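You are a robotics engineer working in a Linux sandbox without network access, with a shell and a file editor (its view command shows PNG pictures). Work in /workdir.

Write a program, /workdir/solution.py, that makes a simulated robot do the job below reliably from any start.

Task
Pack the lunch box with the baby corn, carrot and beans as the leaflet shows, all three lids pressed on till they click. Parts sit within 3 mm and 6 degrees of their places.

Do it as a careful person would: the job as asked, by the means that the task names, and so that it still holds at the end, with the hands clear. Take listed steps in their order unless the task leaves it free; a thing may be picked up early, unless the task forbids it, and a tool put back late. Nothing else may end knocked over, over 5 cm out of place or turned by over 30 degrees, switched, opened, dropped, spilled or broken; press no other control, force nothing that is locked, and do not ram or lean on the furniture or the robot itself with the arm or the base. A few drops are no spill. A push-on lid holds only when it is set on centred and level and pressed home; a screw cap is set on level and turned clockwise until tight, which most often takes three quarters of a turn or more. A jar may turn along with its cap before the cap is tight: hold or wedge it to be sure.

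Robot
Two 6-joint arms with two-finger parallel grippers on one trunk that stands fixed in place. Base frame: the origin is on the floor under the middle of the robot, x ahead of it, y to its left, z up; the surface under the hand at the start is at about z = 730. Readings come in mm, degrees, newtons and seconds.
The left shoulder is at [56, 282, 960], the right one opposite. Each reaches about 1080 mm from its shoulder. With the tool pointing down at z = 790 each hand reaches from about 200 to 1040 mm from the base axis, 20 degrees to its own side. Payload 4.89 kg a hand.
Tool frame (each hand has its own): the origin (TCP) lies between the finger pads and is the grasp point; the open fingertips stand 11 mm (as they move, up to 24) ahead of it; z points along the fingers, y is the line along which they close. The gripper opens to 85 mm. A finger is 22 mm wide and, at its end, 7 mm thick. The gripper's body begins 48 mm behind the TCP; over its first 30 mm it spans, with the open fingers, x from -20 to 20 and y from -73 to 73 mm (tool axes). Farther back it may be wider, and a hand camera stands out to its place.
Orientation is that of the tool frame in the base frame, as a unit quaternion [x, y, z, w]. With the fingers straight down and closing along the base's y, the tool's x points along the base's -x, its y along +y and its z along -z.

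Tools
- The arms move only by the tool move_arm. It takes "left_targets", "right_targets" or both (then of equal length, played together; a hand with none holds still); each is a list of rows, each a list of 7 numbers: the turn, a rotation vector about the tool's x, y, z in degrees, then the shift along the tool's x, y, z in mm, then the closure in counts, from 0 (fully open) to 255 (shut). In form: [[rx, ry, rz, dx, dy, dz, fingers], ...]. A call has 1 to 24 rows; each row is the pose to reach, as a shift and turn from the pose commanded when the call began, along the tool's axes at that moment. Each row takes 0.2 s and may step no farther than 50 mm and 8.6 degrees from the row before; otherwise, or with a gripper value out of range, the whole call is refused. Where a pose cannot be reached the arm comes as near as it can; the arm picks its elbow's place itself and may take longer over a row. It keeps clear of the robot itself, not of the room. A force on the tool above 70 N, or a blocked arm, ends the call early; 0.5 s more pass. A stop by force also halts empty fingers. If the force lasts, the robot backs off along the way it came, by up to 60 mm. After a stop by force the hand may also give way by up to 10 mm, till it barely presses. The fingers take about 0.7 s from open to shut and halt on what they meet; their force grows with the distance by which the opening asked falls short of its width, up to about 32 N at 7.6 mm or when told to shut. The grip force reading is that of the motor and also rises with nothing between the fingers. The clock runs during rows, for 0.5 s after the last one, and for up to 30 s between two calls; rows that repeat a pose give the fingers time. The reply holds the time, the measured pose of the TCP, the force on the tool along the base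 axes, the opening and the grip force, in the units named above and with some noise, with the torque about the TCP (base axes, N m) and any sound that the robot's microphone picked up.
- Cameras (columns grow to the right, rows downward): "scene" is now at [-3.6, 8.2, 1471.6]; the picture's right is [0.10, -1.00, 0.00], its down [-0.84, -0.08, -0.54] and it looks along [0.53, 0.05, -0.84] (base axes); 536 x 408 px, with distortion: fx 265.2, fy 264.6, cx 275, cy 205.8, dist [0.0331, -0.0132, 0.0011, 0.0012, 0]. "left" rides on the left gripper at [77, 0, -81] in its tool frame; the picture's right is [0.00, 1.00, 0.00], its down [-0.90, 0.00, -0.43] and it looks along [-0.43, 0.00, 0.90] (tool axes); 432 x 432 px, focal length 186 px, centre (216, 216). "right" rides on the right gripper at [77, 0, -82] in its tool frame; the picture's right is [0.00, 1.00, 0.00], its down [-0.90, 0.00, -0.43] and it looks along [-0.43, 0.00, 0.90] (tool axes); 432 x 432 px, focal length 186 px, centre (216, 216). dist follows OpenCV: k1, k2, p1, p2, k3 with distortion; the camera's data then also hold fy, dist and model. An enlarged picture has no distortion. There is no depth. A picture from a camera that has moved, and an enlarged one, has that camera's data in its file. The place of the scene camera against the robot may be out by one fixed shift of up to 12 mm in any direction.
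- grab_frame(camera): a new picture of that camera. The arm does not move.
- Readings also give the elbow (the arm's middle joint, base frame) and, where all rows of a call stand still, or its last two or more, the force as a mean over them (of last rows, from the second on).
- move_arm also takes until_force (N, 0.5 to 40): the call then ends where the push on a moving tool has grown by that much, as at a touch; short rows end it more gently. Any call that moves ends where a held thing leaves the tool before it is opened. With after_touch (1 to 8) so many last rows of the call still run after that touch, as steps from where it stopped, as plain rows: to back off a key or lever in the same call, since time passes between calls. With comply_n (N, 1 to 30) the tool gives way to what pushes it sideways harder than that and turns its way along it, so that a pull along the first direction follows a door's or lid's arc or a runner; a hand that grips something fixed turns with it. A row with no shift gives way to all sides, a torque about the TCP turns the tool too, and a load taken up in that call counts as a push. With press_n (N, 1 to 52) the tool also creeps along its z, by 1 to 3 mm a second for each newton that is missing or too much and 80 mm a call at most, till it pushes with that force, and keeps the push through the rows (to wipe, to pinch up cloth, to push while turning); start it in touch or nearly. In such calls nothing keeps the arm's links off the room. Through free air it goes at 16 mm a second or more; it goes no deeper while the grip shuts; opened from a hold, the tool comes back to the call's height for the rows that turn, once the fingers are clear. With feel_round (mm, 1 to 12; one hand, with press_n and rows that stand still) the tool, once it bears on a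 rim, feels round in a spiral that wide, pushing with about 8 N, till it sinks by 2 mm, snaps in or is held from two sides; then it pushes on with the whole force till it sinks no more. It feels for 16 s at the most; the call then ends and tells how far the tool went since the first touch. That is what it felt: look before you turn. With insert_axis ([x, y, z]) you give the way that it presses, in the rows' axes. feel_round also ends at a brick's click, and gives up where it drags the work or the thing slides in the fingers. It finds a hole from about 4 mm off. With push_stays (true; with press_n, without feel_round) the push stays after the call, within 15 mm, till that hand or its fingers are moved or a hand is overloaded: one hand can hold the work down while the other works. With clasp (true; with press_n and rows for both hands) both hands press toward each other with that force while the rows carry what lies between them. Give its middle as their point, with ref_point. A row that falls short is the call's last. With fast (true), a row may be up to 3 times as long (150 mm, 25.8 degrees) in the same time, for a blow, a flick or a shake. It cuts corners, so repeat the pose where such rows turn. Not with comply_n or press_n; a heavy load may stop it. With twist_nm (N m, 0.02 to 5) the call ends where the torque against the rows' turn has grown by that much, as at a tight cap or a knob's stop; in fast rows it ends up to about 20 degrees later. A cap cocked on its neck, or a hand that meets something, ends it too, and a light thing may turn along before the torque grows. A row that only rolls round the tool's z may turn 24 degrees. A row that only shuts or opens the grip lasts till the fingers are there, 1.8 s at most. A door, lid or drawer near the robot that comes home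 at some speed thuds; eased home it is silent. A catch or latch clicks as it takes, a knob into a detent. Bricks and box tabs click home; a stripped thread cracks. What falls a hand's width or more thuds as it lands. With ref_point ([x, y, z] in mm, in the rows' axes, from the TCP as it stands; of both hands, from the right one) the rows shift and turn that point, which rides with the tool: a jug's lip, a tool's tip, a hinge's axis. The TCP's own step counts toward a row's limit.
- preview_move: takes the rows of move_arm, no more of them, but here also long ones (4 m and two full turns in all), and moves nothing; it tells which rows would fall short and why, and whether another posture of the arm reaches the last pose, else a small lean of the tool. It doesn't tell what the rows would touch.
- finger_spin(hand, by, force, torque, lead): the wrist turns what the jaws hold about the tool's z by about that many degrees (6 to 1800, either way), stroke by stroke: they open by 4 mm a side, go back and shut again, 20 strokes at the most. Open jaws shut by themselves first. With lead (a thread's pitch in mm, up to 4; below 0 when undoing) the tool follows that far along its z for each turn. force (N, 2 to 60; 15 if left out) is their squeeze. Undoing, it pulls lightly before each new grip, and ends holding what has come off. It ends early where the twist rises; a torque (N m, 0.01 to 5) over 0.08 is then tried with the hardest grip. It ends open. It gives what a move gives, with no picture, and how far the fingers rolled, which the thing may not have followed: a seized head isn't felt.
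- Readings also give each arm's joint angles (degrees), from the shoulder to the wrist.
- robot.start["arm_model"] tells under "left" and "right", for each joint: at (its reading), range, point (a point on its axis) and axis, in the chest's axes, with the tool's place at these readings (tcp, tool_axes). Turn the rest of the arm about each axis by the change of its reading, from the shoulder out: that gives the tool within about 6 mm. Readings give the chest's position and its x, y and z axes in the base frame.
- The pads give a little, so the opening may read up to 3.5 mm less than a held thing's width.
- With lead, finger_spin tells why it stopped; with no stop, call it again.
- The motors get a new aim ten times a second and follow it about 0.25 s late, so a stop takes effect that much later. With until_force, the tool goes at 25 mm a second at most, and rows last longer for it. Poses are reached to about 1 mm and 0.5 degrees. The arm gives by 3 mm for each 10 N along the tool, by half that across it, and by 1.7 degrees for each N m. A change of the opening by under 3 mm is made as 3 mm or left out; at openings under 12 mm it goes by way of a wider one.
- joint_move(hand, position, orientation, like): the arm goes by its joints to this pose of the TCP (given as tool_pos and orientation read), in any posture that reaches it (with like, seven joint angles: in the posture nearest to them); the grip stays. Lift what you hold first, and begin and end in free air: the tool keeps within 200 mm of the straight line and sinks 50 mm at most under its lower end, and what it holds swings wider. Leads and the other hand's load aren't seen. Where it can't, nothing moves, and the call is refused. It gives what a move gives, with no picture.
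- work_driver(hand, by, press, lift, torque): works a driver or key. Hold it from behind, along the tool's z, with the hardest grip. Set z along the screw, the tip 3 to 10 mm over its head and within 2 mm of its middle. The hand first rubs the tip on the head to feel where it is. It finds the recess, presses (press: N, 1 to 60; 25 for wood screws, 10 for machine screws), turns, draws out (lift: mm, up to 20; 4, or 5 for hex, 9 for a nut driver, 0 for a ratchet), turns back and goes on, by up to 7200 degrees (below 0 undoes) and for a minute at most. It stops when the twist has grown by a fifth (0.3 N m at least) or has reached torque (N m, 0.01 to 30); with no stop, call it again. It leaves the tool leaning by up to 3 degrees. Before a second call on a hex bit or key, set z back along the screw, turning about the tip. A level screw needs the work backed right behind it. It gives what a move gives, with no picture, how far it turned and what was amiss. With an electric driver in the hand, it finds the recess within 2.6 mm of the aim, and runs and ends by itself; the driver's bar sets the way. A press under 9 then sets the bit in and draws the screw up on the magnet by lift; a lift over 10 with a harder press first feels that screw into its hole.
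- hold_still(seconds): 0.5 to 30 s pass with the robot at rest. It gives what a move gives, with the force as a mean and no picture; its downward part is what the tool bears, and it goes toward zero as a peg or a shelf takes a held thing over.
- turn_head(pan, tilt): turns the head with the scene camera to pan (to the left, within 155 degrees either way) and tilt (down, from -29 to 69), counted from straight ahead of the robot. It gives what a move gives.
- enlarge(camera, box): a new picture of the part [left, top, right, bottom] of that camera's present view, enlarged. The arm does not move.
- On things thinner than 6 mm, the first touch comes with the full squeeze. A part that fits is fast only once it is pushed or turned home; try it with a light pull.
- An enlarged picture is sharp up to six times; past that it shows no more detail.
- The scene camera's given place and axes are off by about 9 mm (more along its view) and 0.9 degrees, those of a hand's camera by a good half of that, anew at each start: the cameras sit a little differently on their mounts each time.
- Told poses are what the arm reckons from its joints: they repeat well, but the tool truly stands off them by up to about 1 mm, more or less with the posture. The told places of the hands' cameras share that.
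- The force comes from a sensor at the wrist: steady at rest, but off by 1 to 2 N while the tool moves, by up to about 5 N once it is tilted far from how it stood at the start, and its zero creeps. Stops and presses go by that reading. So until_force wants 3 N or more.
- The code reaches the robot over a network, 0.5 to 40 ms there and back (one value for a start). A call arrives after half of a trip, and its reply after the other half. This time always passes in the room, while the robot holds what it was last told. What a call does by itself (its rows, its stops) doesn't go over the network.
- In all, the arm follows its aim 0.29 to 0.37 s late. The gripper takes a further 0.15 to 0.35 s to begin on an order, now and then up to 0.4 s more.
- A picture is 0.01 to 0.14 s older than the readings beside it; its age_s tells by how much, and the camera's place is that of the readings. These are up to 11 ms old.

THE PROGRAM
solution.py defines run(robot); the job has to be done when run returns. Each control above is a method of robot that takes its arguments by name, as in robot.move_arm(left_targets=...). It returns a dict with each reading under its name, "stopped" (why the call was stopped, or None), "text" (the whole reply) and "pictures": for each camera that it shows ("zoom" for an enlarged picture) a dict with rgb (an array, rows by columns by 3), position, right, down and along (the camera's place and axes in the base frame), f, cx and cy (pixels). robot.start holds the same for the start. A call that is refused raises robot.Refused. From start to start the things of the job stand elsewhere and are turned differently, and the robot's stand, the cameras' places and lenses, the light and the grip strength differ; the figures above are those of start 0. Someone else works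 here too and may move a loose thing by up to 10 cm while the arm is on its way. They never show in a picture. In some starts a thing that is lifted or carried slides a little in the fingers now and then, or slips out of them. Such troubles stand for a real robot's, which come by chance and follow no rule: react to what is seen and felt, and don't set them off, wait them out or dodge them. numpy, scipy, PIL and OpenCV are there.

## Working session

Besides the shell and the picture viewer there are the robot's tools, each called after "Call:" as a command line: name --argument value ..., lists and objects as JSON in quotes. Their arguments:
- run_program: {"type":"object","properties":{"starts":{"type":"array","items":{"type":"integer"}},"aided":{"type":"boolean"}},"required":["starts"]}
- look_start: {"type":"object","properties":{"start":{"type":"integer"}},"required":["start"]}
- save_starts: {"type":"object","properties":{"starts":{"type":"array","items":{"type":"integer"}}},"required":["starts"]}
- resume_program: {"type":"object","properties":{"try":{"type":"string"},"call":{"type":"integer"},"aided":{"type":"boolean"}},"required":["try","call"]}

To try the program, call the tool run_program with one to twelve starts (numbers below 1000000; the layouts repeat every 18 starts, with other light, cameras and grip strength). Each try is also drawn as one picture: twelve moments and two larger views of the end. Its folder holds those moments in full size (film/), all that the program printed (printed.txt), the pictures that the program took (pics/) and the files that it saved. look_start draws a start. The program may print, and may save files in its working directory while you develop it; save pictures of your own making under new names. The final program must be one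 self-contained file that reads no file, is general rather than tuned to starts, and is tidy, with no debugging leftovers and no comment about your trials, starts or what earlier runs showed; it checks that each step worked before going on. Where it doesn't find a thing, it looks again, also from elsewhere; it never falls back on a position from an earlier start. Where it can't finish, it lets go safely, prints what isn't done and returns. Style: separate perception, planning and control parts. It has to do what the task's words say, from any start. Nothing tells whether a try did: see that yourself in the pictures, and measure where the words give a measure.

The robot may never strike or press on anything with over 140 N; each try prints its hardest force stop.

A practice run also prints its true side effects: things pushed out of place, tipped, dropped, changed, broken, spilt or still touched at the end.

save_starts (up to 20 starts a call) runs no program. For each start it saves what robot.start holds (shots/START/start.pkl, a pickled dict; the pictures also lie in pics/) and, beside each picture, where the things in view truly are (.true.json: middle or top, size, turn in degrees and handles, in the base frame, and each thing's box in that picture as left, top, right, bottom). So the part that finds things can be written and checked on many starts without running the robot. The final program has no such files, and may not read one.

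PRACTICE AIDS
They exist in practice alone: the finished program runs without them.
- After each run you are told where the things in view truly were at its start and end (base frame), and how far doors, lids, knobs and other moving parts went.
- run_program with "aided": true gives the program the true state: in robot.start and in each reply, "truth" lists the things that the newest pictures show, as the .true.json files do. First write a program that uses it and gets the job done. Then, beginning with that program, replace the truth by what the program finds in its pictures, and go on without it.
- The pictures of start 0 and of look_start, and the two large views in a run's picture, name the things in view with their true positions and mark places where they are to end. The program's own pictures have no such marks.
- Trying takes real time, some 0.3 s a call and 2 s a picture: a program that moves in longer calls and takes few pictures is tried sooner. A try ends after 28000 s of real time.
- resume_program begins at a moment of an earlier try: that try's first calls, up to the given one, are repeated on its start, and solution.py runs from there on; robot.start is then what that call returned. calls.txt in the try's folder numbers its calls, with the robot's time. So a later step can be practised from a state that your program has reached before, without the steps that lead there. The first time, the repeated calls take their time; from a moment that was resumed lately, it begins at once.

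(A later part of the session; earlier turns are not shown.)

```bash
cd /workdir; cat src/40_task*; cat dev/logtail.py; cat dev/lg.py; cat sec.sh build.sh dev/ed.py
```

```text
# -------------------------------------------------------------------------------------- task

GOOD_FIT = 0.55


def surroundings(kind, pose, margin=15.0):
    length, width = np.ptp(kind.shape, axis=0)[:2] + 2 * margin
    return apply(pose, slab(length, width, -kind.size[2] / 2, kind.size[2] / 2))


class Scout:
    """Takes the cameras to where they see things, and keeps the layout up to date."""

    def __init__(self, robot, arms):
        self.robot, self.arms = robot, arms
        self.layout = Layout(self.sight_box())
        self.searches = 0

    def sight_box(self):
        """The box's rough pose as the head sees it, turning if it has to."""
        for pan in (None, 0, 25, -25):
            if pan is not None:
                self.arms.park()
                self.robot.turn_head(pan=pan, tilt=52)
            picture = self.robot.grab_frame(camera="scene")["pictures"]["scene"]
            view = View(picture, camera_pose(picture), frame(), rough_balance(picture))
            for box in detect_broad([view], BOX, frame(600, 0, BOX.resting_z), 450):
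                return at_height(box, BOX.resting_z)
        raise Setback("the lunch box is not to be seen")

    def calibrate_camera(self, arm):
        """Finds the colour cast and the true mount of a hand's camera by looking at the box."""
        stations = [(-35, 85, 990, 0), (-35, -85, 990, 0), (0, -77, 880, 90),
                    (-40, 0, 870, 0), (0, 77, 880, -90), (35, 0, 990, -170)]
        for _ in range(3):
            box, views = self.layout.bases[BOX], []
            for x, y, z, yaw in stations:
                camera = frame(box[0, 3] + x, box[1, 3] + y * arm.sign, z, yaw * arm.sign)
                arm.travel(camera @ frame(-CAMERA_SPOT[0]), width=FULL_OPENING)
                if not views:
                    wide = arm.view()
                    box = at_height(next(iter(detect_broad([wide], BOX, box, 150)), box), BOX.resting_z)
                    arm.gains = arm.gains * white_balance([wide], box)
                views.append(arm.view(surroundings(BOX, box)))
            mount, box, quality = calibrate(views, arm.told_mount, box)
            if quality > GOOD_FIT:
                arm.mount, self.layout.bases[BOX] = mount, face_box(views, box)
                return
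            self.arms.park()
            self.layout.bases[BOX] = self.sight_box()
        raise Setback(f"the {arm.side} camera could not be calibrated")

    def overlook(self, arm):
        """Two views, from high above, of this arm's half of the table; each search stands elsewhere."""
        x, y, z = [(30, 250, 1070), (60, 120, 1040), (-20, 330, 1040)][self.searches % 3]
        station = frame(x, y * arm.sign, z - BOX.resting_z) @ frame(*self.layout.bases[BOX][:3, 3])
        self.arms.use(arm).travel(station, width=FULL_OPENING)
        return [arm.view(apply(at_height(station, BOARD_Z) @ frame(0, side * 110), slab(440, 340, 0, 0)))
                for side in (1, -1)]

    def sightings(self, arm, views, kind):
        """Things like this kind in these views, each with how well an enlarged picture fits it."""
        found, spread = [], (20, 20, 0, *kind.spread[1:])
        for view in views:
            around = frame(self.layout.bases[BOX][0, 3] + 40, view.camera[1, 3], kind.resting_z)
            for rough in detect(view, kind, around, 330, 6):
                if all(apart(rough, pose) > 15 for pose, _ in found):
                    pose, quality = recognise(kind, rough, [view], spread)
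                    if quality > GOOD_FIT:
                        closer = arm.view(surroundings(kind, pose))
                        found.append(recognise(kind, levelled(pose), [closer], spread))
        return found

    def note(self, kind, sightings):
        """Takes the best sightings as the loose things of this kind."""
        layout = self.layout
        layout.loose = [thing for thing in layout.loose if thing.kind is not kind]
        packed, loose = [thing for thing in layout.packed_things() if thing.kind is kind], []
        for pose, quality in sorted(sightings, key=lambda sighting: -sighting[1]):
            if (quality > 0.45 and layout.beyond_board(pose[:3, 3]) < 150
                    and all(apart(pose, thing.pose) > 15 for thing in packed + loose)):
                loose.append(Thing(kind, pose))
        layout.loose += loose[:layout.wanted(kind)]

    def survey(self):
        """Calibrates both cameras, and finds the board and all that is laid out."""
        layout, views = self.layout, []
        sightings = {place.kind: [] for place in LEAFLET}
        for arm in (self.arms.right, self.arms.left):
            self.calibrate_camera(self.arms.use(arm))
            views += self.overlook(arm)
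            for kind, found in sightings.items():
                found += self.sightings(arm, views[-2:], kind)
        boards = detect_broad(views, BOARD, at_height(layout.bases[BOX], (TABLE_Z + BOARD_Z) / 2), 200)
        if not boards:
            raise Setback("the board is not to be seen")
        layout.board = boards[0]
        for kind, found in sightings.items():
            self.note(kind, found)
        layout.holders = [(at_height(levelled(thing.pose), thing.kind.resting_z), thing.kind.holder)
                          for thing in layout.loose]

    def search(self, kind):
        self.searches += 1
        arms = sorted((self.arms.left, self.arms.right), key=lambda arm: arm is not self.arms.active)
        self.note(kind, [found for arm in arms for found in self.sightings(arm, self.overlook(arm), kind)])

    def choose(self, place):
        """The loose thing that is to go to this place."""
        for searched in (False, True):
            if searched:
                self.search(place.kind)
            things = [thing for thing in self.layout.loose if thing.kind is place.kind]
            if things:
                return min(things, key=lambda thing: apart(thing.pose, self.layout.target(place)))
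        raise Setback(f"no {place.kind.name} is to be seen")

    def arm_for(self, pose):
        """The arm on that side; near the middle, the one that is at work already."""
        side = pose[1, 3] - self.layout.bases[BOX][1, 3] / 2 + 60 * self.arms.active.sign
        return self.arms.use(self.arms.left if side > 0 else self.arms.right)

    def above(self, arm, thing):
        """The pose from which a hand looks down on a thing that it is about to take."""
        centre = at_height(levelled(thing.pose), max(CRUISE_Z, thing.pose[2, 3] + 85))
        hands = [centre @ frame(yaw=yaw) for yaw in range(0, 360, 20 if thing.kind.round else 180)]
        return min(hands, key=lambda hand: arm.strain(hand)
                   + max(self.layout.beyond_board(apply(hand, CAMERA_SPOT)), 0) / 100)

    def sight(self, arm, thing):
        """Looks for a loose thing at and round its place; gives the view that shows it, if any."""
        kind, layout = thing.kind, self.layout
        others = [other for other in layout.loose + layout.packed_things() if other is not thing]
        roughs = detect(arm.view(), kind, thing.pose, 130, 4)
        for rough in sorted(roughs, key=lambda rough: apart(rough, thing.pose)):
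            if all(apart(rough, other.pose) > min(15, apart(rough, thing.pose)) for other in others):
                view = arm.view(surroundings(kind, rough))
                pose, quality = recognise(kind, rough, [view])
                if quality > GOOD_FIT:
                    thing.pose = pose
                    return view
        return None

    def inspect(self, thing):
        """Measures a loose thing from two places; gives the arm that is over it then."""
        kind, layout, arm = thing.kind, self.layout, self.arm_for(thing.pose)
        earlier = None
        for x, y, z in [(30, 70, 45), (0, 0, 0), (40, -50, 45), (80, 20, 10), (0, 50, 20)]:
            hand = self.above(arm, thing)
            inward = np.copysign(1, (inverse(hand) @ layout.board)[1, 3])
            arm.travel(hand @ frame(x, y * inward, z), width=FULL_OPENING)
            if earlier:
                views = [earlier, arm.view(surroundings(kind, thing.pose))]
                pose, quality = max(fit(kind, thing.pose, views), recognise(kind, levelled(thing.pose), views),
                                    key=lambda f: f[1])
                if quality > GOOD_FIT:
                    thing.pose = layout.rested(kind, pose)
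                    return arm
            earlier = self.sight(arm, thing) or earlier
        layout.loose.remove(thing)
        raise Setback(f"the {kind.name} is not where it was")

    def check_hold(self, arm):
        """Measures how the held thing sits in the fingers, in which it may have slid."""
        held = arm.held
        view = arm.view(surroundings(held.kind, arm.pose @ held.pose))
        guess = view.carrier @ held.pose
        pose, quality = fit(held.kind, guess, [view], (10, 0.5, 0, 0.5 * (not held.kind.round), 0, 0))
        held.pose = inverse(view.carrier) @ pose

    def check_base(self, arm, base):
        """Measures where the box, or the part in it that takes the next one, stands now."""
        known = self.layout.bases[base]
        view = arm.view(surroundings(base, known))
        if arm.held:
            view.hide(surroundings(arm.held.kind, view.carrier @ arm.held.pose, 2))
        pose, quality = fit(base, known, [view], (10, 10, 0, 0 if base.round else 5, 0, 0))
        if quality < 0.45:
            raise Setback(f"the {base.name} is not where it was")
        self.layout.bases[base] = pose

    def check_place(self, place):
        """The pose, in its base's frame, of the part at a place, or None if none is there."""
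        arm, target = self.arms.active, self.layout.target(place)
        camera = frame(*target[:2, 3], max(CRUISE_Z, target[2, 3] + 0.7 * place.kind.size[0]), coords(arm.aim)[3])
        arm.travel(camera @ frame(50), width=FULL_OPENING)
        pose, quality = fit(place.kind, target, [arm.view(surroundings(place.kind, target))], (10, 10, 0, 10, 0, 0))
        if place.base is BOX and not place.clicks:
            self.check_base(arm, BOX)
        return inverse(self.layout.bases[place.base]) @ pose


class Packer:
    """Works through the leaflet."""

    def __init__(self, robot):
        self.arms = Arms(robot)
        self.scout = Scout(robot, self.arms)
        self.layout = self.scout.layout

    def goal(self, arm, place, hold):
        """The best pose of the hand that has a thing, held like this, at its place, and its cost."""
        hands = [self.layout.target(place) @ frame(yaw=yaw) @ inverse(hold)
                 for yaw in np.arange(0, 360, place.kind.period)]
        costs = [arm.strain(hand) + apart(hand @ frame(*CAMERA_SPOT), self.layout.bases[BOX]) / 100
                 for hand in hands]
        return hands[np.argmin(costs)], min(costs)

    def choose_grasp(self, arm, thing, place):
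        def cost(grasp):
            goal, effort = self.goal(arm, place, hold_of(thing, grasp.hand))
            swing = abs(arm.wrist_turn(goal) - arm.wrist_turn(grasp.hand))
            return grasp.cost + arm.strain(grasp.hand) + min(effort, 20) + swing / 400

        for grasp in sorted(plan_grasps(thing, self.layout), key=cost)[:60]:
            if cost(grasp) < np.inf and arm.can_reach(grasp.hand @ frame(z=70), grasp.hand):
                return grasp
        raise Setback(f"the fingers cannot get at the {thing.kind.name}")

    def fetch(self, place):
        thing = self.scout.choose(place)
        arm = self.scout.inspect(thing)
        grasp = self.choose_grasp(arm, thing, place)
        arm.travel(grasp.hand @ frame(z=28), width=grasp.opening)
        if arm.probe(28, step=4, force=5) > 2:
            raise Setback(f"the fingers met something on the way to the {thing.kind.name}")
        arm.grip(grasp.girth - (4.5 if thing.kind.food else 12))
        if abs(arm.width - grasp.girth) > 1.5 + 0.15 * min(grasp.girth, 20):
            arm.grip(grasp.opening)
            raise Setback(f"the fingers missed the {thing.kind.name}")
        self.layout.loose.remove(thing)
        arm.held, self.girth = Thing(thing.kind, hold_of(thing, arm.pose)), arm.width

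    def lay_aside(self, arm):
        """Lays the held thing on a free part of the board."""
        held = arm.held
        for spot in islice(free_spots(Thing(held.kind, arm.aim @ held.pose), self.layout), 20):
            hand = levelled(spot @ inverse(levelled(held.pose)))
            lowest = surroundings(held.kind, hand @ held.pose, 0)[:, 2].min()
            hand = raised(hand, BOARD_Z - min(lowest, hand[2, 3] - fingertip(arm.width) - 2))
            if arm.strain(hand) < np.inf and arm.can_reach(at_height(hand, CRUISE_Z), hand):
                arm.travel(raised(hand, 12))
                arm.probe(12.5, step=2.5)
                arm.held = None
                arm.grip(arm.width + 10)
                self.layout.loose.append(Thing(held.kind, spot))
                return
        raise Setback(f"there is no room to lay the {held.kind.name} down")

    def seat(self, arm, place, goal):
        """Guides the held part down into its place."""
        hover = place.entry + 5
        arm.move(raised(goal, hover))
        arm.settle(raised(goal, hover))
        gap = arm.probe(hover + 1) - 1
        for radius in (1.0, 1.5, 2.2):
            if gap < 2.5:
                return
            arm.rub(radius)
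            gap = arm.probe(arm.aim[2, 3] - goal[2, 3] + 1) - 1
        if gap >= 2.5:
            raise Setback(f"the {place.kind.name} does not go in")

    def put(self, place):
        arm = self.arms.active
        if well_held(arm.held):
            goal = self.goal(arm, place, arm.held.pose)[0]
            vantage = levelled(goal) @ frame(*place.vantage)
            arm.travel(at_height(vantage, max(vantage[2, 3], CRUISE_Z)))
            self.scout.check_hold(arm)
        if not well_held(arm.held):
            self.lay_aside(arm)
            raise Setback(f"the {place.kind.name} has to be taken afresh")
        self.scout.check_base(arm, place.base)
        goal = self.goal(arm, place, arm.held.pose)[0]
        arm.move(at_height(goal, arm.aim[2, 3]))
        if place.entry:
            self.seat(arm, place, goal)
        else:
            arm.move(release_pose(goal, arm.width, self.layout.obstacles()) @ frame(z=12))
            if arm.probe(12, step=4, force=4) > 3:
                raise Setback(f"something is in the way of the {place.kind.name}")
        arm.held = None
        self.layout.packed[place] = place.pose
        arm.grip(arm.width + LET_GO)

    def finish(self, place):
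        arm = self.arms.active
        pose = self.scout.check_place(place)
        self.layout.packed[place] = pose
        self.layout.bases[place.kind] = self.layout.bases[place.base] @ pose
        if place.clicks:
            top = self.layout.bases[place.kind] @ frame(z=place.kind.size[2] / 2 + fingertip(20))
            hand = min(top, top @ HALF_TURN, key=lambda hand: abs(arm.wrist_turn(hand) - arm.wrist_turn(arm.aim)))
            arm.travel(raised(hand, 14), width=20)
            arm.probe(16, step=2)
            arm.press()

    def recover(self):
        """Lifts the hand clear after a setback, and notes it if the load is gone."""
        arm = self.arms.active
        if arm.held:
            arm.play([arm.aim] * 3)
            if arm.width < self.girth - 2:
                self.layout.loose.append(Thing(arm.held.kind, at_height(levelled(arm.pose @ arm.held.pose), arm.held.kind.resting_z)))
                arm.held = None
        arm.move(at_height(arm.aim, max(arm.aim[2, 3], CRUISE_Z)))

    def fill(self, place):
        for _ in range(4):
            try:
                if place not in self.layout.packed:
                    if not self.arms.active.held:
                        self.fetch(place)
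                    self.put(place)
                self.finish(place)
                return True
            except Setback as setback:
                print(f"Trying again: {setback}")
                self.recover()
        return False


def run(robot):
    packer = Packer(robot)
    packer.scout.survey()
    for place in LEAFLET:
        if not packer.fill(place):
            print("Not done", place.kind.name)
            break
    packer.arms.park()


# ===== development logging =====
import sys as _sys, pickle as _pickle, traceback as _tb, time as _time
_L=open('log.txt','w'); _VIEWS=[]; _FITS=[]; _S={'call':0,'clock':0,'truth':None,'pic':None}
_N={'baby corn':'baby corn cob','carrot':'carrot baton','bean':'trimmed bean','chopstick':'short chopstick','box lid':'lunch box lid','box':'lunch box'}
def _r(a,n=1): return np.round(np.asarray(a,float),n).tolist()
def _log(*a): _L.write(f"[{_S['call']} {_S['clock']:.0f}s] "+' '.join(map(str,a))+'\n'); _L.flush()
def _who(d=2):
    f=_sys._getframe(d); o=[]
    while f and f.f_code.co_name not in('run','fill'):
        if not f.f_code.co_name.startswith(('<','_')) and f.f_code.co_name!='play': o.append(f.f_code.co_name)
        f=f.f_back
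    return '/'.join(o[::-1])
_print=print
def print(*a): _log('PRINT',*a); _print(_S['call'],*[str(x)[:90] for x in a])
class _Proxy:
    def __init__(s,r): s._r=r; s.start=r.start; s.Refused=r.Refused
    def __getattr__(s,n):
        def _f(**k):
            _S['call']+=1; r=getattr(s._r,n)(**k); _S['clock']=r.get('clock',_S['clock'])
            if r.get('pictures'): _S['truth']=r.get('truth'); _S['pic']=list(r['pictures'].values())[0]
            if n=='move_arm':
                h='left' if 'left_targets' in k else 'right'; ex=[x[:150] for x in r['text'].split('\n') if x.startswith('heard') or 'reach' in x]
                T=frame(*r[h+'_tool_pos']); T[:3,:3]=Rotation.from_quat(r[h+'_orientation']).as_matrix()
                _log('  ',h[0],_who(),len(k[h+'_targets']),_r(coords(T@UPRIGHT)),'F',r[h+'_ft_force'],'T',r[h+'_torque'],'w',r[h+'_gripper_width'],r[h+'_gripper_force'],(r['stopped'] or '')[:75],*ex)
            elif n=='preview_move' and 'every row is in' not in r['text']: _log('   preview',r['text'][:150].replace('\n',' '))
            return r
        return _f
_view=Arm.view
def _v(s,points=None):
    v=_view(s,points); v.id=len(_VIEWS); v.truth=_S['truth']; p=dict(_S['pic']); p['rgb']=cv2.imencode('.png',p['rgb'],[cv2.IMWRITE_PNG_COMPRESSION,1])[1]
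    _VIEWS.append(dict(pic=p,carrier=v.carrier,mount=s.mount,told=s.told_mount,gains=s.gains,width=s.width,truth=v.truth,who=_who(),call=_S['call'],side=s.side,held=s.held and (s.held.kind.name,s.held.pose))); return v
Arm.view=_v
def _wrap(name):
    f=globals()[name]
    def _g(kind,guess,views,*a,**k):
        p,q=f(kind,guess,views,*a,**k); w=_who()
        if 'recognise' in w or not hasattr(views[0],'id'): return p,q
        T=[t for t in views[-1].truth or [] if t['name']==_N.get(kind.name,kind.name)]; t=min(T,key=lambda t:np.linalg.norm(p[:3,3]-t['centre'])) if T else None
        _FITS.append(dict(f=name,kind=kind.name,guess=guess,views=[v.id for v in views],hidden=[np.packbits(v.hidden) for v in views],args=a,kw=k,pose=p,q=q,who=w,truth=t,call=_S['call']))
        if 'sightings' not in w or q>.55: _log(name,f'#{len(_FITS)-1}',w,kind.name,_r(coords(p)),'d',_r(coords(inverse(guess)@p)),'q',round(float(q),2),*(['ERR',_r(p[:3,3]-t['centre']),t['yaw'],t['tilt']] if t else []))
        return p,q
    globals()[name]=_g
_wrap('fit'); _wrap('recognise')
_cal=calibrate
def calibrate(views,mount,box):
    m,b,q=_cal(views,mount,box); _log('CAL',_r(coords(inverse(mount)@m),2),_r(coords(b),2),round(q,2)); return m,b,q
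_settle=Arm.settle
def _st(s,goal,*a):
    c=_S['call']; m=coords(inverse(goal)@s.pose); _settle(s,goal,*a); _log('SETTLE',_S['call']-c,_r(m,2),_r(coords(inverse(goal)@s.pose),2))
Arm.settle=_st
_note=Scout.note
def _nt(s,kind,found):
    _note(s,kind,found); _log('NOTE',kind.name,[_r(coords(t.pose)[:4],0) for t in s.layout.loose if t.kind is kind],'of',[(_r(p[:2,3],0),round(float(q),2)) for p,q in sorted(found,key=lambda f:-f[1])])
Scout.note=_nt
_cg=Packer.choose_grasp
def _c(s,arm,thing,place):
    g=_cg(s,arm,thing,place); _log('GRASP',thing.kind.name,_r(coords(thing.pose)),'hold',_r(coords(hold_of(thing,g.hand))),g.opening,round(g.cost,1)); return g
Packer.choose_grasp=_c
_fill=Packer.fill
def _fl(s,place):
    _log('=====',place.kind.name,_r(coords(place.pose)[:4])); r=_fill(s,place)
    if place in s.layout.packed: _log('PLACED',place.kind.name,_r(coords(inverse(place.pose)@s.layout.packed[place])))
    return r
Packer.fill=_fl
_run=run
def run(robot):
    try: _run(_Proxy(robot))
    except Exception: _log(_tb.format_exc()); _print(_tb.format_exc()[-400:])
    finally: _pickle.dump(dict(views=_VIEWS,fits=_FITS),open('log.pkl','wb')); _log('END cpu',_time.process_time())
from util import *
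src(globals(),'00','05','10','20','30','40')
np.set_printoptions(precision=2,suppress=True,linewidth=200)
KINDS={k.name:k for k in list(globals().values()) if isinstance(k,Kind)}
class Run:
    def __init__(s,d):
        s.d=d; L=load(d); s.V=L['views']; s.F=L['fits']
    def view(s,i,hidden=None):
        e=s.V[i]; p=dict(e['pic']); p['rgb']=cv2.imdecode(p['rgb'],1); v=View(p,e['carrier'],e['mount'],e['gains']); v.e=e
        if hidden is None:
            for f in finger_shapes(e['width']): v.hide(apply(e['carrier'],f))
        else: v.hidden=np.unpackbits(hidden).reshape(v.hidden.shape)
        return v
    def views(s,n): f=s.F[n]; return [s.view(i,h) for i,h in zip(f['views'],f['hidden'])]
    def show(s,n,pose=None):
        f=s.F[n]; return [overlay(globals(),v,KINDS[f['kind']],f['pose'] if pose is None else pose,f"{s.d[-7:]} #{n} {f['who'][-14:]} q{f['q']:.2f}") for v in s.views(n)]
if __name__=='__main__':
    ims=[]
    for a in sys.argv[1:]:
        if '_' in a: R=Run(a)
        elif a[0]=='v': ims.append(R.view(int(a[1:])).image)
        else: ims+=R.show(int(a))
    grid(ims,min(len(ims),4 if len(ims)>6 else 3),scale=1 if len(ims)<7 else .85)
#!/bin/bash
# sec.sh run from to : log lines for calls from..to, compact
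awk -v a=$2 -v b=$3 '{n=substr($1,2)+0; if(n>=a&&n<=b)print}' /workdir/runs/$1/log.txt | sed -E 's/ [0-9]+s\]/]/; s/stopped in row ([0-9]+) \([a-z]+ hand\): the force on the tool changed.*/TOUCH\1/; s/-0\.0\b/0/g; s/\.0\b//g; s/, /,/g; s/  +/ /g; s/(fetch|put|finish)\///; s/\/move//' | cut -c1-${4:-170}
#!/bin/bash
# build.sh [dev tails...]
cd /workdir; cat src/*.py "$@" > solution.py && python -m py_compile solution.py && wc -l solution.py
def sub(f,a,b,n=1):
    p='/workdir/'+f if '/' in f else __import__('glob').glob(f'/workdir/src/{f}*')[0]; s=open(p).read()
    assert s.count(a)>=1,('missing',a[:60]); assert n==0 or s.count(a)==n,('count',s.count(a),a[:60]); open(p,'w').write(s.replace(a,b))
def between(f,a,b,new):
    p='/workdir/'+f if '/' in f else __import__('glob').glob(f'/workdir/src/{f}*')[0]; s=open(p).read()
    i=s.index(a); j=s.index(b,i+1) if b else len(s); open(p,'w').write(s[:i]+new+s[j:])
```

```bash
cd /workdir; ls runs | tail -8; grep -n "=====" runs/017_start2/log.txt | tail -4; grep -n "=====" runs/017_start8/log.txt | tail -6; grep -n "=====" runs/017_start4/log.txt | tail -3; cat dev/util.py
```

```text
014_start7
015_start0
016_start2
016_start8
017_start11
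017_start2
017_start4
017_start8
310:[274 347s] ===== bean [0.0, -45.0, -13.0, 0.0]
332:[294 369s] ===== bean [0.0, -32.6, -13.0, 0.0]
354:[314 392s] ===== sauce pot [0.0, -78.0, -6.5, -90.0]
384:[341 434s] ===== sauce pot lid [0.0, 0.0, 12.5, 0.0]
337:[295 358s] ===== sauce pot [0.0, -78.0, -6.5, -90.0]
362:[317 389s] ===== sauce pot lid [0.0, 0.0, 12.5, 0.0]
395:[347 430s] ===== box lid [0.0, 0.0, 27.5, 90.0]
429:[378 473s] ===== chopstick [0.0, 4.7, 3.5, 180.0]
467:[413 512s] ===== chopstick [0.0, -4.7, 3.5, 180.0]
504:[447 548s] ===== chopstick cover [0.0, 0.0, 6.5, 0.0]
333:[294 347s] ===== bean [0.0, -32.6, -13.0, 0.0]
369:[328 386s] ===== sauce pot [0.0, -78.0, -6.5, -90.0]
397:[353 423s] ===== sauce pot lid [0.0, 0.0, 12.5, 0.0]
import pickle, numpy as np, cv2, glob, sys
from PIL import Image
def grid(ims,cols,out='/workdir/tmp/a.png',scale=1):
    ims=[np.dstack([i]*3) if i.ndim==2 else i for i in ims]; ims=[np.clip(i,0,255).astype(np.uint8) for i in ims]
    h=max(i.shape[0] for i in ims); w=max(i.shape[1] for i in ims)
    ims=[np.pad(i,((0,h-i.shape[0]),(0,w-i.shape[1]),(0,0))) for i in ims]
    while len(ims)%cols: ims.append(ims[0]*0)
    M=np.vstack([np.hstack(ims[i:i+cols]) for i in range(0,len(ims),cols)])
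    if scale!=1: M=cv2.resize(M,None,fx=scale,fy=scale,interpolation=cv2.INTER_AREA if scale<1 else cv2.INTER_CUBIC)
    Image.fromarray(M).save(out)
def load(d): return pickle.load(open(f'/workdir/runs/{d}/log.pkl','rb'))
def src(g,*names):
    for f in sorted(glob.glob('/workdir/src/*.py')):
        if not names or any(n in f for n in names): exec(compile(open(f).read(),f,'exec'),g)
def overlay(g,v,kind,pose,txt=''):
    im=np.clip(v.image,0,255).astype(np.uint8).copy(); im[v.hidden>0]=im[v.hidden>0]//2+np.uint8([0,0,60])
    px=v.project(g['apply'](pose,kind.shape))[0]; cv2.polylines(im,[cv2.convexHull(np.clip(px*16,-3e5,3e5).astype(np.int32))],True,(255,0,255),1,cv2.LINE_AA,4)
    t=g['Trace'](v,kind,pose,1.2)
    for p,m in zip(t.pixels,t.misses(pose)): cv2.circle(im,tuple(int(round(a)) for a in p),1,(0,255,0) if abs(m)<2.5 else (0,0,255),-1)
    cv2.putText(im,txt,(3,18),0,.6,(0,0,0),4); cv2.putText(im,txt,(3,18),0,.6,(255,255,0),1); return im
```

```bash
cd /workdir; ./sec.sh 017_start2 314 385 200
```

```text
[314] fit #190 check_place/check_base box [473.5,-123.2,764,-0.2,0,0] d [-0.5,-0.5,0,-0.1,0,0] q 1
[314] PLACED bean [0.1,0.3,0,0,0,0]
[314] ===== sauce pot [0,-78,-6.5,-90]
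[315] l inspect/arm_for/use/park/travel 16 [479.6,439.6,1029.3,-0.2,-0.1,0.2] F [0.4,-0.5,0.9] T [0.05,0.04,0.01] w 85.3 0.1 
[316] r inspect/travel 15 [403.8,-175.5,890,100,-0.2,0] F [0,-0.2,0.6] T [0.04,-0.02,0.03] w 85 0.2 
[318] recognise #191 inspect/sight sauce pot [339.2,-217,752.7,0,-0.1,-0.1] d [-0.4,-0.5,-0.8,0,-0.1,-0.1] q 1 ERR [0.2,0,-0.3] 109 0
[319] r inspect/travel 5 [339.8,-216.1,845.3,100,-0.2,0] F [0.2,0.4,0.4] T [-0.04,0.03,0.03] w 85 0 
[320] fit #192 inspect sauce pot [339.3,-217,752.9,0,-0.3,-0.1] d [0.1,0,0.2,0,-0.1,0] q 1 ERR [0.3,0,-0.1] 109 0
[320] recognise #193 inspect sauce pot [339.3,-217,752.9,0,-0.3,-0.1] d [0.1,0,0.2,0,-0.3,-0.1] q 1 ERR [0.3,0,-0.1] 109 0
[321] preview right hand would fall short: row 4,5,6 (row 4: joint 6 at its end (1 is at the shoulder); short by 1 mm and 90 degrees; another posture of the a
[322] GRASP sauce pot [339.3,-217,753.5,0,0,0] hold [0,0,-24.5,0,0,0] 53 -6.4
[323] r travel 24 [339.3,-216,837.1,-79.9,0,0.2] F [0.2,0.2,0.7] T [-0.02,0.03,0.05] w 52.9 0.2 
[324] r travel 3 [338.9,-215.8,805.9,-79.9,0,0.2] F [0.1,0,0.6] T [0.01,0.01,0.04] w 52.9 0.1 
[325] r probe 7 [339.1,-215.7,778.1,-79.9,0,0.2] F [0,0.1,0.4] T [-0.03,-0.01,0.04] w 52.9 0.2 
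[326] r grip 1 [339.2,-215.7,778.2,-79.9,0.1,0.1] F [0.1,0.1,0.6] T [-0.01,0.02,0.03] w 40.3 32.3 
[327] r travel 9 [473.8,-154,867,-90.2,0.2,-0.2] F [-0.4,-0.2,-0.3] T [0.02,-0.05,0.03] w 40.3 32.9 
[328] fit #194 check_hold sauce pot [473.7,-154.6,842.3,-90.1,0.1,-0.1] d [-0.6,0,0,0,0,0] q 1 ERR [-0.3,0.4,0.3] 99 0
[329] fit #195 check_base box [472.5,-123.3,764,-0.2,0,0] d [-1,-0.1,0,0,0,0] q 1
[330] r move 4 [472.1,-199.2,867.2,-90.2,0.2,-0.2] F [-0.1,0.5,0.2] T [-0.08,0,0.02] w 40.3 32.9 
[331] r seat 4 [472.5,-199.7,826.8,-90.2,0.2,-0.2] F [0,0.1,0.4] T [-0.01,0,0.05] w 40.3 32.5 
[332] r seat/settle 3 [472.3,-200.3,827.3,-90.2,0.2,-0.1] F [0.2,0.1,0.2] T [-0.01,0.02,0.04] w 40.3 32.6 
[333] r seat/settle 3 [472.6,-200.7,827.4,-90.2,0.2,-0.2] F [-0.1,-0.3,0.6] T [0.06,-0.04,0.05] w 40.3 33 
[334] r seat/settle 3 [472.2,-200.8,827.5,-90.2,0.2,-0.2] F [0.4,0,0.2] T [-0.01,0.06,0.03] w 40.3 32.5 
[334] SETTLE 3 [-0.93,0.15,-0.4,0.01,0.09,-0.16] [0.17,-0.14,0.3,0.01,0.09,-0.16]
[335] r seat/probe 24 [472.4,-200.6,791.4,-90.2,0.2,-0.2] F [-0.1,0.2,0.3] T [-0.01,-0.01,0.02] w 40.3 33.1 
[336] r seat/probe 7 [472,-200.5,782.2,-90.2,0.1,-0.1] F [-0.6,0,3.2] T [-0.04,-0.04,0.05] w 40.3 32.7 
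[337] r grip 1 [472.2,-200.5,781,-90.2,0.1,-0.1] F [0.1,0,0.5] T [0.02,0.03,0.06] w 44.3 0 
[338] r check_place/travel 4 [472.1,-200.4,845,-90.2,0.1,-0.1] F [0.2,0,0.2] T [0.01,0.04,0] w 44.3 0 
[339] r check_place/travel 4 [471.9,-250.6,844.9,-90.2,0.1,-0.1] F [0.1,0.6,0.3] T [-0.11,0.03,0.03] w 85.3 0.1 
[340] fit #196 check_place sauce pot [472.2,-201.4,757.5,-91.6,0,0] d [0.1,-0.1,0,-1.4,0,0] q 1 ERR [0.2,0.6,0.5] 99 0
[341] fit #197 check_place/check_base box [472.5,-123.1,764,-0.1,0,0] d [0,0.2,0,0,0,0] q 1
[341] PLACED sauce pot [0.3,-0.1,0,-1.5,0,0]
[341] ===== sauce pot lid [0,0,12.5,0]
[342] r inspect/travel 11 [505.7,-314.8,889.9,-20.3,0.2,0] F [0,0.5,-0.1] T [-0.08,0.02,-0.01] w 85.3 0.1 
[344] recognise #198 inspect/sight sauce pot lid [453.2,-370,747.9,25,-1,1.6] d [0.3,0.6,-0.1,0,-1,1.6] q 1 ERR [0.2,0,-0.1] -90 0
[345] r inspect/travel 5 [453,-368.7,844.9,-15.2,0.2,0.3] F [0.2,0.3,0.4] T [-0.04,0.03,0.02] w 85.3 0 
[346] fit #199 inspect sauce pot lid [453.1,-370.1,747.5,25,-0.2,0.9] d [-0.1,-0.1,-0.4,0,0.7,-0.7] q 1 ERR [0.1,-0.1,-0.5] -90 0
[346] recognise #200 inspect sauce pot lid [453.1,-370.1,747.5,25,-0.2,0.9] d [-0.1,-0.1,-0.4,0,-0.2,0.9] q 1 ERR [0.1,-0.1,-0.5] -90 0
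[347] GRASP sauce pot lid [453.1,-370.1,748,25,0,0] hold [0,0,-21,0,0,0] 53 -6.5
[348] r travel 8 [452.8,-369.5,797.1,-35,0.3,0.1] F [0.4,0.4,0.7] T [-0.03,0.06,0.04] w 53.3 0.1 
[349] r probe 7 [453.2,-369.6,768.8,-35,0.3,0.1] F [0.1,0,0.4] T [0.01,0.05,0.04] w 53.3 0.1 
[350] r grip 1 [453.2,-369.6,768.9,-35,0.3,0.1] F [0,0.6,0.6] T [-0.05,0.02,0.05] w 40.3 32.4 
[351] r travel 13 [471.2,-255.4,845,-91.6,0.1,-0.2] F [-0.3,-0.4,0.1] T [0.05,-0.04,0.02] w 40.3 32.4 
[352] fit #201 check_hold sauce pot lid [471.2,-255.5,824.1,-91.6,-0.2,-0.1] d [-0.2,0,0,0,0,0] q 1 ERR [0.2,0.5,0.1] -147 1
[353] fit #202 check_base sauce pot [472.3,-201.5,757.5,-91.6,0,0] d [0.1,0.1,0,0,0,0] q 0.99 ERR [0.3,0.5,0.5] 99 0
[354] r move 4 [472.3,-200.4,845,-91.6,0.4,-0.2] F [0.3,-0.3,0] T [0.06,0.02,0.03] w 40.3 32.3 
[355] r seat 4 [472,-200.5,800.8,-91.5,0.4,-0.2] F [0.2,0,0.6] T [0.02,0.02,0.03] w 40.3 32.4 
[356] r seat/settle 3 [472.5,-201.2,800.6,-91.9,0.4,-0.2] F [0.2,-0.1,0] T [0.02,0.04,0.04] w 40.3 32.4 
[357] r seat/settle 3 [472.4,-201.3,800.9,-91.5,0.6,-0.1] F [0.2,-0.2,0.3] T [0.03,0.02,0.03] w 40.3 32.3 
[357] SETTLE 2 [-0.99,-0.34,-0.1,0.13,0.11,-0.25] [-0.2,0.08,0,0.13,0.28,-0.09]
[358] r seat/probe 8 [472.4,-201.4,797,-91.5,0.6,-0.1] F [0.3,0.2,0.5] T [-0.02,0.02,0.04] w 40.3 31.4 TOUCH5
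[359] r seat/rub 23 [472.5,-201.2,796.9,-91.5,0.6,-0.1] F [-0.8,-0.2,3.4] T [0.05,-0.02,0.05] w 40.3 31.6 
[360] r seat/probe 5 [472.5,-201.2,796.9,-91.5,0.6,-0.1] F [0.1,0.3,1.2] T [-0.01,-0.04,0.04] w 40.3 32.2 TOUCH3
[361] r seat/rub 23 [472.2,-201.4,796.8,-91.3,0.6,-0.1] F [-0.7,0.6,2.9] T [0.08,0.01,0.03] w 40.3 32.4 
[362] r seat/probe 4 [472.2,-201.5,796.8,-91.5,0.5,-0.2] F [0.5,0.1,0.7] T [0.01,0.04,0.01] w 40.3 32.2 TOUCH3
[363] r seat/rub 23 [471.9,-201.4,796.7,-91.3,0.6,-0.1] F [-1.3,0.2,3.5] T [0.03,0.01,0.05] w 40.3 32 
[364] r seat/probe 4 [472.4,-201.3,796.7,-91.5,0.5,-0.2] F [0.1,0.4,0.6] T [-0.06,-0.01,0.01] w 40.3 32.7 TOUCH3
[364] PRINT Trying again: the sauce pot lid does not go in
[365] r recover 3 [472.4,-201.3,796.6,-91.5,0.5,-0.2] F [0,0.3,0.2] T [-0.04,0.02,0.01] w 40.3 32 
[366] r recover 4 [472.4,-201.3,844.9,-91.5,0.5,-0.2] F [0.1,0.3,-0.5] T [-0.02,0.01,0.02] w 40.3 31.9 
[367] r travel 4 [471,-255.3,844.8,-91.5,0,-0.2] F [0.3,0.5,-0.2] T [-0.06,0.05,0.03] w 40.3 32.1 
[368] fit #203 check_hold sauce pot lid [471,-255.5,823.9,-91.4,-0.3,-0.1] d [0.1,0,0,0,0,0] q 0.99 ERR [0,0.5,-0.1] -147 1
[369] fit #204 check_base sauce pot [474,-205.8,757.5,-91.6,0,0] d [4.2,1.8,0,0,0,0] q 1 ERR [0,0.2,0.5] 99 0
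[370] r move 4 [473.7,-204.5,844.8,-91.5,0.4,-0.2] F [-0.2,-0.3,0] T [0.04,-0.05,0.02] w 40.3 31.5 
[371] r seat 4 [473.6,-204.7,800.6,-91.5,0.4,-0.2] F [0.1,0,0.3] T [0,0.02,0.03] w 40.3 32.4 
[372] r seat/settle 3 [474.2,-205.2,800.6,-91.6,0.6,-0.1] F [0.4,0.2,0] T [-0.03,0.04,0.03] w 40.3 32.2 
[373] r seat/settle 3 [474.5,-205.3,800.6,-91.6,0.6,-0.1] F [0.2,0,0.1] T [-0.01,0.02,0.04] w 40.3 32.7 
[374] r seat/settle 3 [473.5,-206,800.9,-91.6,0.6,-0.2] F [0.6,-0.4,0.1] T [0.06,0.1,0.01] w 40.3 32.3 
[375] r seat/settle 3 [474.5,-206.4,800.8,-91.6,0.6,-0.2] F [0.5,-0.1,0.5] T [0.02,0.05,0.04] w 40.3 32.5 
[376] r seat/settle 3 [473.6,-205.4,800.9,-91.6,0.6,-0.2] F [0.1,-0.9,0.5] T [0.02,0.04,0.06] w 40.3 32 
[377] r seat/settle 3 [475.1,-205.2,801.1,-91.6,0.6,-0.1] F [1.1,-1.2,1.7] T [0,0.05,0.01] w 40.3 32.6 
[378] r seat/settle 3 [473.6,-206.3,800.8,-91.6,0.6,-0.1] F [0.9,-1.6,0.8] T [-0.02,0.09,0.04] w 40.3 31.8 
[379] r seat/settle 3 [474.9,-205.7,801.4,-91.8,0.6,-0.1] F [1,-2.7,1.7] T [0,0.01,0.03] w 40.3 32.6 
[380] r seat/settle 3 [473.6,-205.7,801.6,-91.6,0.6,-0.1] F [1.5,0,1.9] T [0.07,0.12,0.04] w 40.3 32.6 
[381] r seat/settle 3 [473.8,-205.2,801.6,-91.6,0.6,-0.1] F [1.4,-0.2,2.1] T [0.05,0.07,0.02] w 40.3 32.1 
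[382] r seat/settle 3 [473.5,-206.5,801.2,-91.8,0,0] F [0.6,-4.6,2.9] T [-0.02,0.03,0.04] w 40.3 32.2 
[383] r seat/settle 3 [474.4,-204.8,801.7,-91.8,0.3,0] F [0.8,-1.4,2.6] T [0.09,0,0.02] w 40.3 32.4 
[383] SETTLE 12 [-0.96,-0.47,-0.3,0.13,0.11,-0.25] [-0.89,0.33,0.8,-0.19,0.04,0]
[384] r seat/probe 8 [474.4,-204.6,801.7,-91.6,0.2,-0.2] F [0.4,-0.2,0.3] T [0.04,0,0.03] w 40.3 32.5 TOUCH3
[385] r seat/rub 23 [473.6,-205,801.7,-91.7,0.4,-0.1] F [-0.4,0.6,3.3] T [0.09,0.04,0.04] w 40.3 32.3 
```

```bash
cd /workdir; ./sec.sh 017_start8 305 378 200
```

```text
[305] l travel 9 [574,-51.7,866.9,-90.3,0.2,0.1] F [-0.3,-0.9,0.2] T [0.12,-0.05,0] w 40.3 33.3 
[306] fit #198 check_hold sauce pot [574.1,-51.9,842.7,-90.3,0.3,0.1] d [-0.2,0,0,0,0,0] q 0.99 ERR [0.1,1.1,-0.3] -170 0
[307] fit #199 check_base box [573.6,-19.9,764,0,0,0] d [-0.2,-0.2,0,0,0,0] q 1
[308] l move 4 [573.6,-97.3,866.6,-89.8,-0.4,0.1] F [0.9,0.2,0.5] T [-0.02,0.14,-0.01] w 40.3 33.6 
[309] l seat 4 [573.7,-97.3,826.4,-89.8,-0.2,0.1] F [1.2,-0.2,1.4] T [0.04,0.17,0.02] w 40.3 33.6 
[310] l seat/settle 3 [573.7,-97.6,826.7,-90,-0.2,0.1] F [0.9,-0.3,0.4] T [0.06,0.11,-0.01] w 40.3 32.8 
[310] SETTLE 1 [-0.29,0.08,-0.3,0.15,-0.11,0.08] [0.01,0.08,0,-0.02,-0.11,0.08]
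[311] l seat/probe 24 [574,-97.5,791.1,-90,-0.2,0.1] F [0.4,-0.3,1.1] T [0.03,0.06,0.01] w 40.3 33.4 
[312] l seat/probe 7 [574.2,-97.8,781.9,-90,-0.2,0.1] F [0.2,-0.4,1.2] T [0.08,0.01,0.01] w 40.3 33.7 TOUCH7
[313] l grip 1 [574.2,-97.9,781.9,-90,-0.2,0.1] F [0.2,-0.5,0.9] T [0.09,0.03,0.01] w 44.3 0 
[314] l check_place/travel 4 [574.1,-97.7,845.4,-90,-0.2,0.1] F [-0.1,0.4,0.6] T [-0.06,-0.01,-0.01] w 44.3 0 
[315] l check_place/travel 4 [573.8,-148,844.9,-90.2,0,0] F [1.2,-0.8,0.1] T [0.1,0.19,0.01] w 85 0.1 
[316] fit #200 check_place sauce pot [574.3,-98.8,757.5,-89.7,0,0] d [0.9,0.7,0,0.3,0,0] q 1 ERR [0.3,0.2,0.5] -169 0
[317] fit #201 check_place/check_base box [573.8,-20,764,0,0,0] d [0.2,-0.1,0,0,0,0] q 1
[317] PLACED sauce pot [0.8,0.5,0,0.3,0,0]
[317] ===== sauce pot lid [0,0,12.5,0]
[318] l inspect/arm_for/use/park/travel 16 [479.8,440.4,1029.9,0,-0.2,0.2] F [0.9,-0.3,0.6] T [0.06,0.1,0.02] w 85 0.1 
[319] r inspect/travel 9 [569.3,-195.8,889.7,10.2,0.2,-0.1] F [0.5,-0.5,-0.3] T [0.06,0.06,-0.03] w 85.3 0.1 
[321] recognise #202 inspect/sight sauce pot lid [552.9,-270.2,747.7,90,-1,0.6] d [1.3,1.2,-0.3,0,-1,0.6] q 1 ERR [-0.1,-0.2,-0.3] -90 0
[322] r inspect/travel 5 [552.6,-270.4,844.6,10.2,0.2,0] F [0.8,0.2,-0.1] T [-0.03,0.11,-0.02] w 85.3 0 
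[323] fit #203 inspect sauce pot lid [552.7,-270.1,748,90,-0.4,1.9] d [0.1,0.1,0.3,0,0.6,1.4] q 1 ERR [-0.3,-0.1,0] -90 0
[323] recognise #204 inspect sauce pot lid [552.7,-270.1,748,90,-0.4,1.9] d [0.1,0.1,0.3,0,-0.4,1.9] q 1 ERR [-0.3,-0.1,0] -90 0
[324] GRASP sauce pot lid [552.7,-270.1,748,90,0,0] hold [0,0,-21,0,0,0] 53 -6.5
[325] r travel 15 [552.2,-270.3,796.7,-70,0.2,-0.1] F [0.5,0.4,-0.2] T [-0.05,0.07,-0.01] w 53.3 0 
[326] r probe 7 [552.1,-269.9,768.6,-70,0.2,-0.1] F [0.7,0.2,0] T [-0.01,0.1,0.01] w 53.3 0 
[327] r grip 1 [552.1,-269.9,768.7,-70,0.2,-0.1] F [0.6,0.1,0.4] T [0.01,0.09,0.01] w 40.7 33.8 
[328] r travel 8 [573.9,-153.3,844.5,-89.5,0,0.2] F [1.1,0.3,-0.4] T [-0.03,0.15,-0.01] w 40.7 34.1 
[329] fit #205 check_hold sauce pot lid [574.1,-153.5,823.8,-89.5,-0.3,0.2] d [-0.3,0.1,0,0,0,0] q 1 ERR [0.1,-0.5,-0.2] -110 0
[330] fit #206 check_base sauce pot [573.5,-99.1,757.5,-89.7,0,0] d [0.4,-0.8,0,0,0,0] q 1 ERR [-0.5,-0.1,0.5] -169 0
[331] r move 4 [572.9,-98.8,844.8,-89.5,0.4,0.1] F [0.5,0,0] T [0.03,0.06,-0.02] w 40.7 33.9 
[332] r seat 4 [573.1,-99,800.4,-89.5,0.4,0.1] F [0.5,0.5,0] T [-0.05,0.07,-0.01] w 40.7 33.5 
[333] r seat/settle 3 [572.7,-99,800.6,-89.8,0.5,0] F [0.7,0.3,0] T [-0.04,0.09,0] w 40.7 33.9 
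[334] r seat/settle 3 [573.6,-99,800.6,-89.6,0.4,-0.1] F [0.9,0.1,0.1] T [0,0.1,-0.01] w 40.7 33.8 
[334] SETTLE 2 [-0.03,-0.33,-0.3,0.17,0.22,0.08] [-0.03,0.17,-0.1,0.09,0.22,-0.08]
[335] r seat/probe 8 [573.7,-98.9,792.1,-89.6,0.4,-0.1] F [0.7,0.2,1.1] T [-0.03,0.1,0] w 40.7 33.6 TOUCH8
[336] r grip 1 [573.7,-98.9,792.1,-89.6,0.4,-0.1] F [0.2,0.4,0.4] T [-0.06,0.02,0.01] w 44.3 0 
[337] r check_place/travel 4 [573.7,-98.5,844.9,-89.7,0.3,0] F [0.9,0.2,-0.6] T [-0.01,0.12,-0.03] w 44.3 0.1 
[338] r check_place/travel 4 [573.4,-148.9,844.8,-89.6,-0.2,0] F [0.7,0.6,-0.5] T [-0.07,0.1,-0.02] w 85.3 0.1 
[339] fit #207 check_place sauce pot lid [573.5,-99,770,-89.8,0,0] d [-0.1,0,0,-0.1,0,0] q 1 ERR [-0.5,0,-1] -110 0
[340] r travel 6 [572.9,-98.8,814,-89.6,-0.2,0] F [0.3,-0.1,0.1] T [0.04,0.04,0.01] w 19.4 0.1 
[341] r probe 8 [572.8,-98.8,801.3,-89.6,-0.2,0] F [0.1,0.2,0.7] T [-0.01,-0.01,0] w 19.4 0.1 TOUCH8
[342] r press 1 [572.9,-98.8,801.2,-89.6,-0.2,0] F [-0.2,-0.4,4.7] T [0.03,0.06,0] w 19.4 0.1 
[343] r press 1 [573.2,-98.7,801,-89.6,-0.1,0.1] F [-1.8,-0.8,11.3] T [-0.05,0.09,0] w 20.2 0.4 
[344] r press 1 [573.6,-98.5,800.7,-89.6,-0.1,0.1] F [-2.5,-1.4,16] T [-0.04,0.17,-0.01] w 20.5 1.3 
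[345] r press 1 [573.7,-98.4,800.5,-89.6,0,0.2] F [-1.6,-0.1,22.5] T [-0.01,0.18,-0.01] w 20.5 1.9 
[346] r press 1 [573.6,-98.4,799.2,-89.6,-0.1,0.2] F [-2.2,-2,23.6] T [-0.09,0.27,-0.02] w 20.5 2.3 heard: snap
[347] r press 5 [572.8,-99.4,806.2,-89.6,-0.2,0] F [0.4,0,-0.4] T [0.02,0.04,-0.02] w 19.4 0.1 
[347] PLACED sauce pot lid [-0.1,0,0,-0.1,0,0]
[347] ===== box lid [0,0,27.5,90]
[348] r inspect/travel 4 [572.8,-99.2,844.8,-89.6,-0.2,0] F [0.5,0.4,-1.2] T [-0.03,0.09,-0.02] w 19.4 0 
[349] r inspect/travel 8 [641.4,-328.8,889.1,-87.4,0,0] F [0.5,0.7,-0.2] T [-0.1,0.09,-0.02] w 85.3 0.2 
[351] recognise #208 inspect/sight box lid [711.1,-295.3,752.2,88.8,0,-0.1] d [-0.3,1.6,-0.3,-1.2,0,-0.1] q 0.63 ERR [-1.9,-0.3,0.2] -90 0
[352] r inspect/travel 24 [711,-294.7,844.5,88.9,0.2,0.1] F [0.1,0.1,-0.1] T [-0.02,0,0] w 85.3 0 
[353] fit #209 inspect box lid [712.8,-295.2,750.1,89.9,-1.9,-0.1] d [0.1,-1.7,-2.1,1.1,-1.9,0] q 0.86 ERR [-0.2,-0.2,-1.9] -90 0
[353] recognise #210 inspect box lid [712.8,-295.2,750.1,89.9,-1.9,0] d [0.1,-1.6,-2.1,1.1,-1.9,0] q 0.85 ERR [-0.2,-0.2,-1.9] -90 0
[354] GRASP box lid [712.8,-295.2,750.1,89.9,-1.9,-0.1] hold [0,0,-24.1,0,0,0] 41 -6.5
[355] r travel 5 [712.1,-296.5,801.4,89.8,-2,0.2] F [0.5,0.2,0.1] T [-0.02,0.09,0] w 41 0 
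[356] r probe 7 [712.1,-296,773.5,89.8,-2,0.2] F [0.9,-0.3,-0.1] T [0.06,0.12,0] w 41 0.2 
[357] r grip 1 [712,-296.1,774.8,89.8,-2,0.1] F [-1.1,-0.3,4.1] T [0.03,0.07,0.01] w 28.8 33.6 
[358] r travel 14 [462.8,-19.8,846.2,90.2,-0.1,0.2] F [0.6,-0.7,-0.8] T [0.12,0.05,-0.01] w 28.8 34 
[359] fit #211 check_hold box lid [462.7,-20.1,821.5,90.1,0,0.4] d [-0.3,-0.1,0,0,0,0] q 0.92 ERR [-0.3,-1.1,-2.5] -90 2
[360] fit #212 check_base box [572.8,-20,764,0,0,0] d [-1.1,0,0,0,0,0] q 0.63
[361] r move 5 [571.7,-19.5,846.3,90.1,-0.1,0.1] F [0.2,0.1,-1.1] T [0,-0.01,-0.03] w 28.8 33.7 
[362] r seat 3 [571.9,-19.7,826.2,90.1,-0.1,0.1] F [0.7,-0.1,-0.1] T [0.02,0.1,-0.01] w 28.8 34 
[363] r seat/settle 3 [572,-19.7,825.8,90.1,-0.1,0.1] F [0.3,0.2,-0.4] T [-0.02,0.05,0.01] w 28.8 33.5 
[364] r seat/settle 3 [573.1,-19.6,825.6,90.1,-0.1,0.1] F [0.4,0.1,-0.8] T [0,0.05,-0.01] w 28.8 33.6 
[365] r seat/settle 3 [572.3,-19.7,826.3,90.1,-0.1,0.1] F [-0.1,0.1,-0.9] T [0,-0.01,0.01] w 28.8 33.5 
[366] r seat/settle 3 [572.8,-19.8,826.6,90.1,-0.1,0.1] F [0.2,0.4,-1.1] T [-0.06,0.03,-0.01] w 28.8 33.9 
[366] SETTLE 4 [0,0.78,0,0.12,0.01,0.08] [-0.1,-0.12,0.4,0.12,0.01,0.08]
[367] r seat/probe 8 [572.8,-19.8,817,90.1,-0.6,0.1] F [0.9,-0.3,-0.2] T [0.05,0.11,-0.01] w 28.8 33.9 TOUCH8
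[368] r grip 1 [572.8,-19.7,817,90.2,0,0.2] F [0.9,0.2,0.1] T [-0.03,0.13,-0.02] w 33.1 0.1 
[369] r check_place/travel 3 [573,-19.6,845.1,90.2,-0.2,0] F [0.8,0.1,-1.2] T [-0.02,0.08,-0.02] w 33.1 0 
[370] r check_place/travel 5 [572.5,29.9,935.8,90.2,-0.2,0] F [0.5,0.3,-0.8] T [-0.02,0.05,-0.03] w 85.3 0.1 
[371] fit #213 check_place box lid [572.9,-20.2,791.5,90.1,0,0] d [-0.2,-0.1,0,0.1,0,0] q 0.96 ERR [-0.1,-0.2,-1.5] -90 0
[372] r travel 6 [572.1,-20.3,840.2,90.2,-0.1,0.1] F [0.6,0,0.3] T [0.02,0.08,0] w 19.4 0 
[373] r probe 8 [572.3,-20.3,827.1,90.2,-0.1,0.1] F [0.5,0.5,0.8] T [-0.04,0.05,0.02] w 19.4 0.1 TOUCH8
[374] r press 1 [572.5,-20.2,826.9,90.2,-0.2,0] F [-0.4,-0.4,6.2] T [0,0.02,0.01] w 19.4 0.1 
[375] r press 1 [572.8,-20,826.7,90.2,-0.2,0] F [-1.4,-1,10.7] T [-0.04,0.07,0.01] w 19.4 0.5 
[376] r press 1 [572.6,-19.8,826.5,90.2,-0.1,-0.1] F [-0.4,-1.3,15.2] T [-0.06,0.1,0.01] w 19.4 0.6 
[377] r press 1 [572.6,-20.1,825.3,90.2,-0.2,0] F [-3.3,-2.9,19.5] T [-0.06,0.18,-0.01] w 20.5 2.2 heard: snap
[378] r press 5 [572.3,-20.4,832.1,90.2,-0.1,0.1] F [0.8,0.2,-0.6] T [-0.03,0.11,-0.01] w 19.4 0 
[378] PLACED box lid [-0.2,-0.1,0,0.1,0,0]
[378] ===== chopstick [0,4.7,3.5,180]
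```

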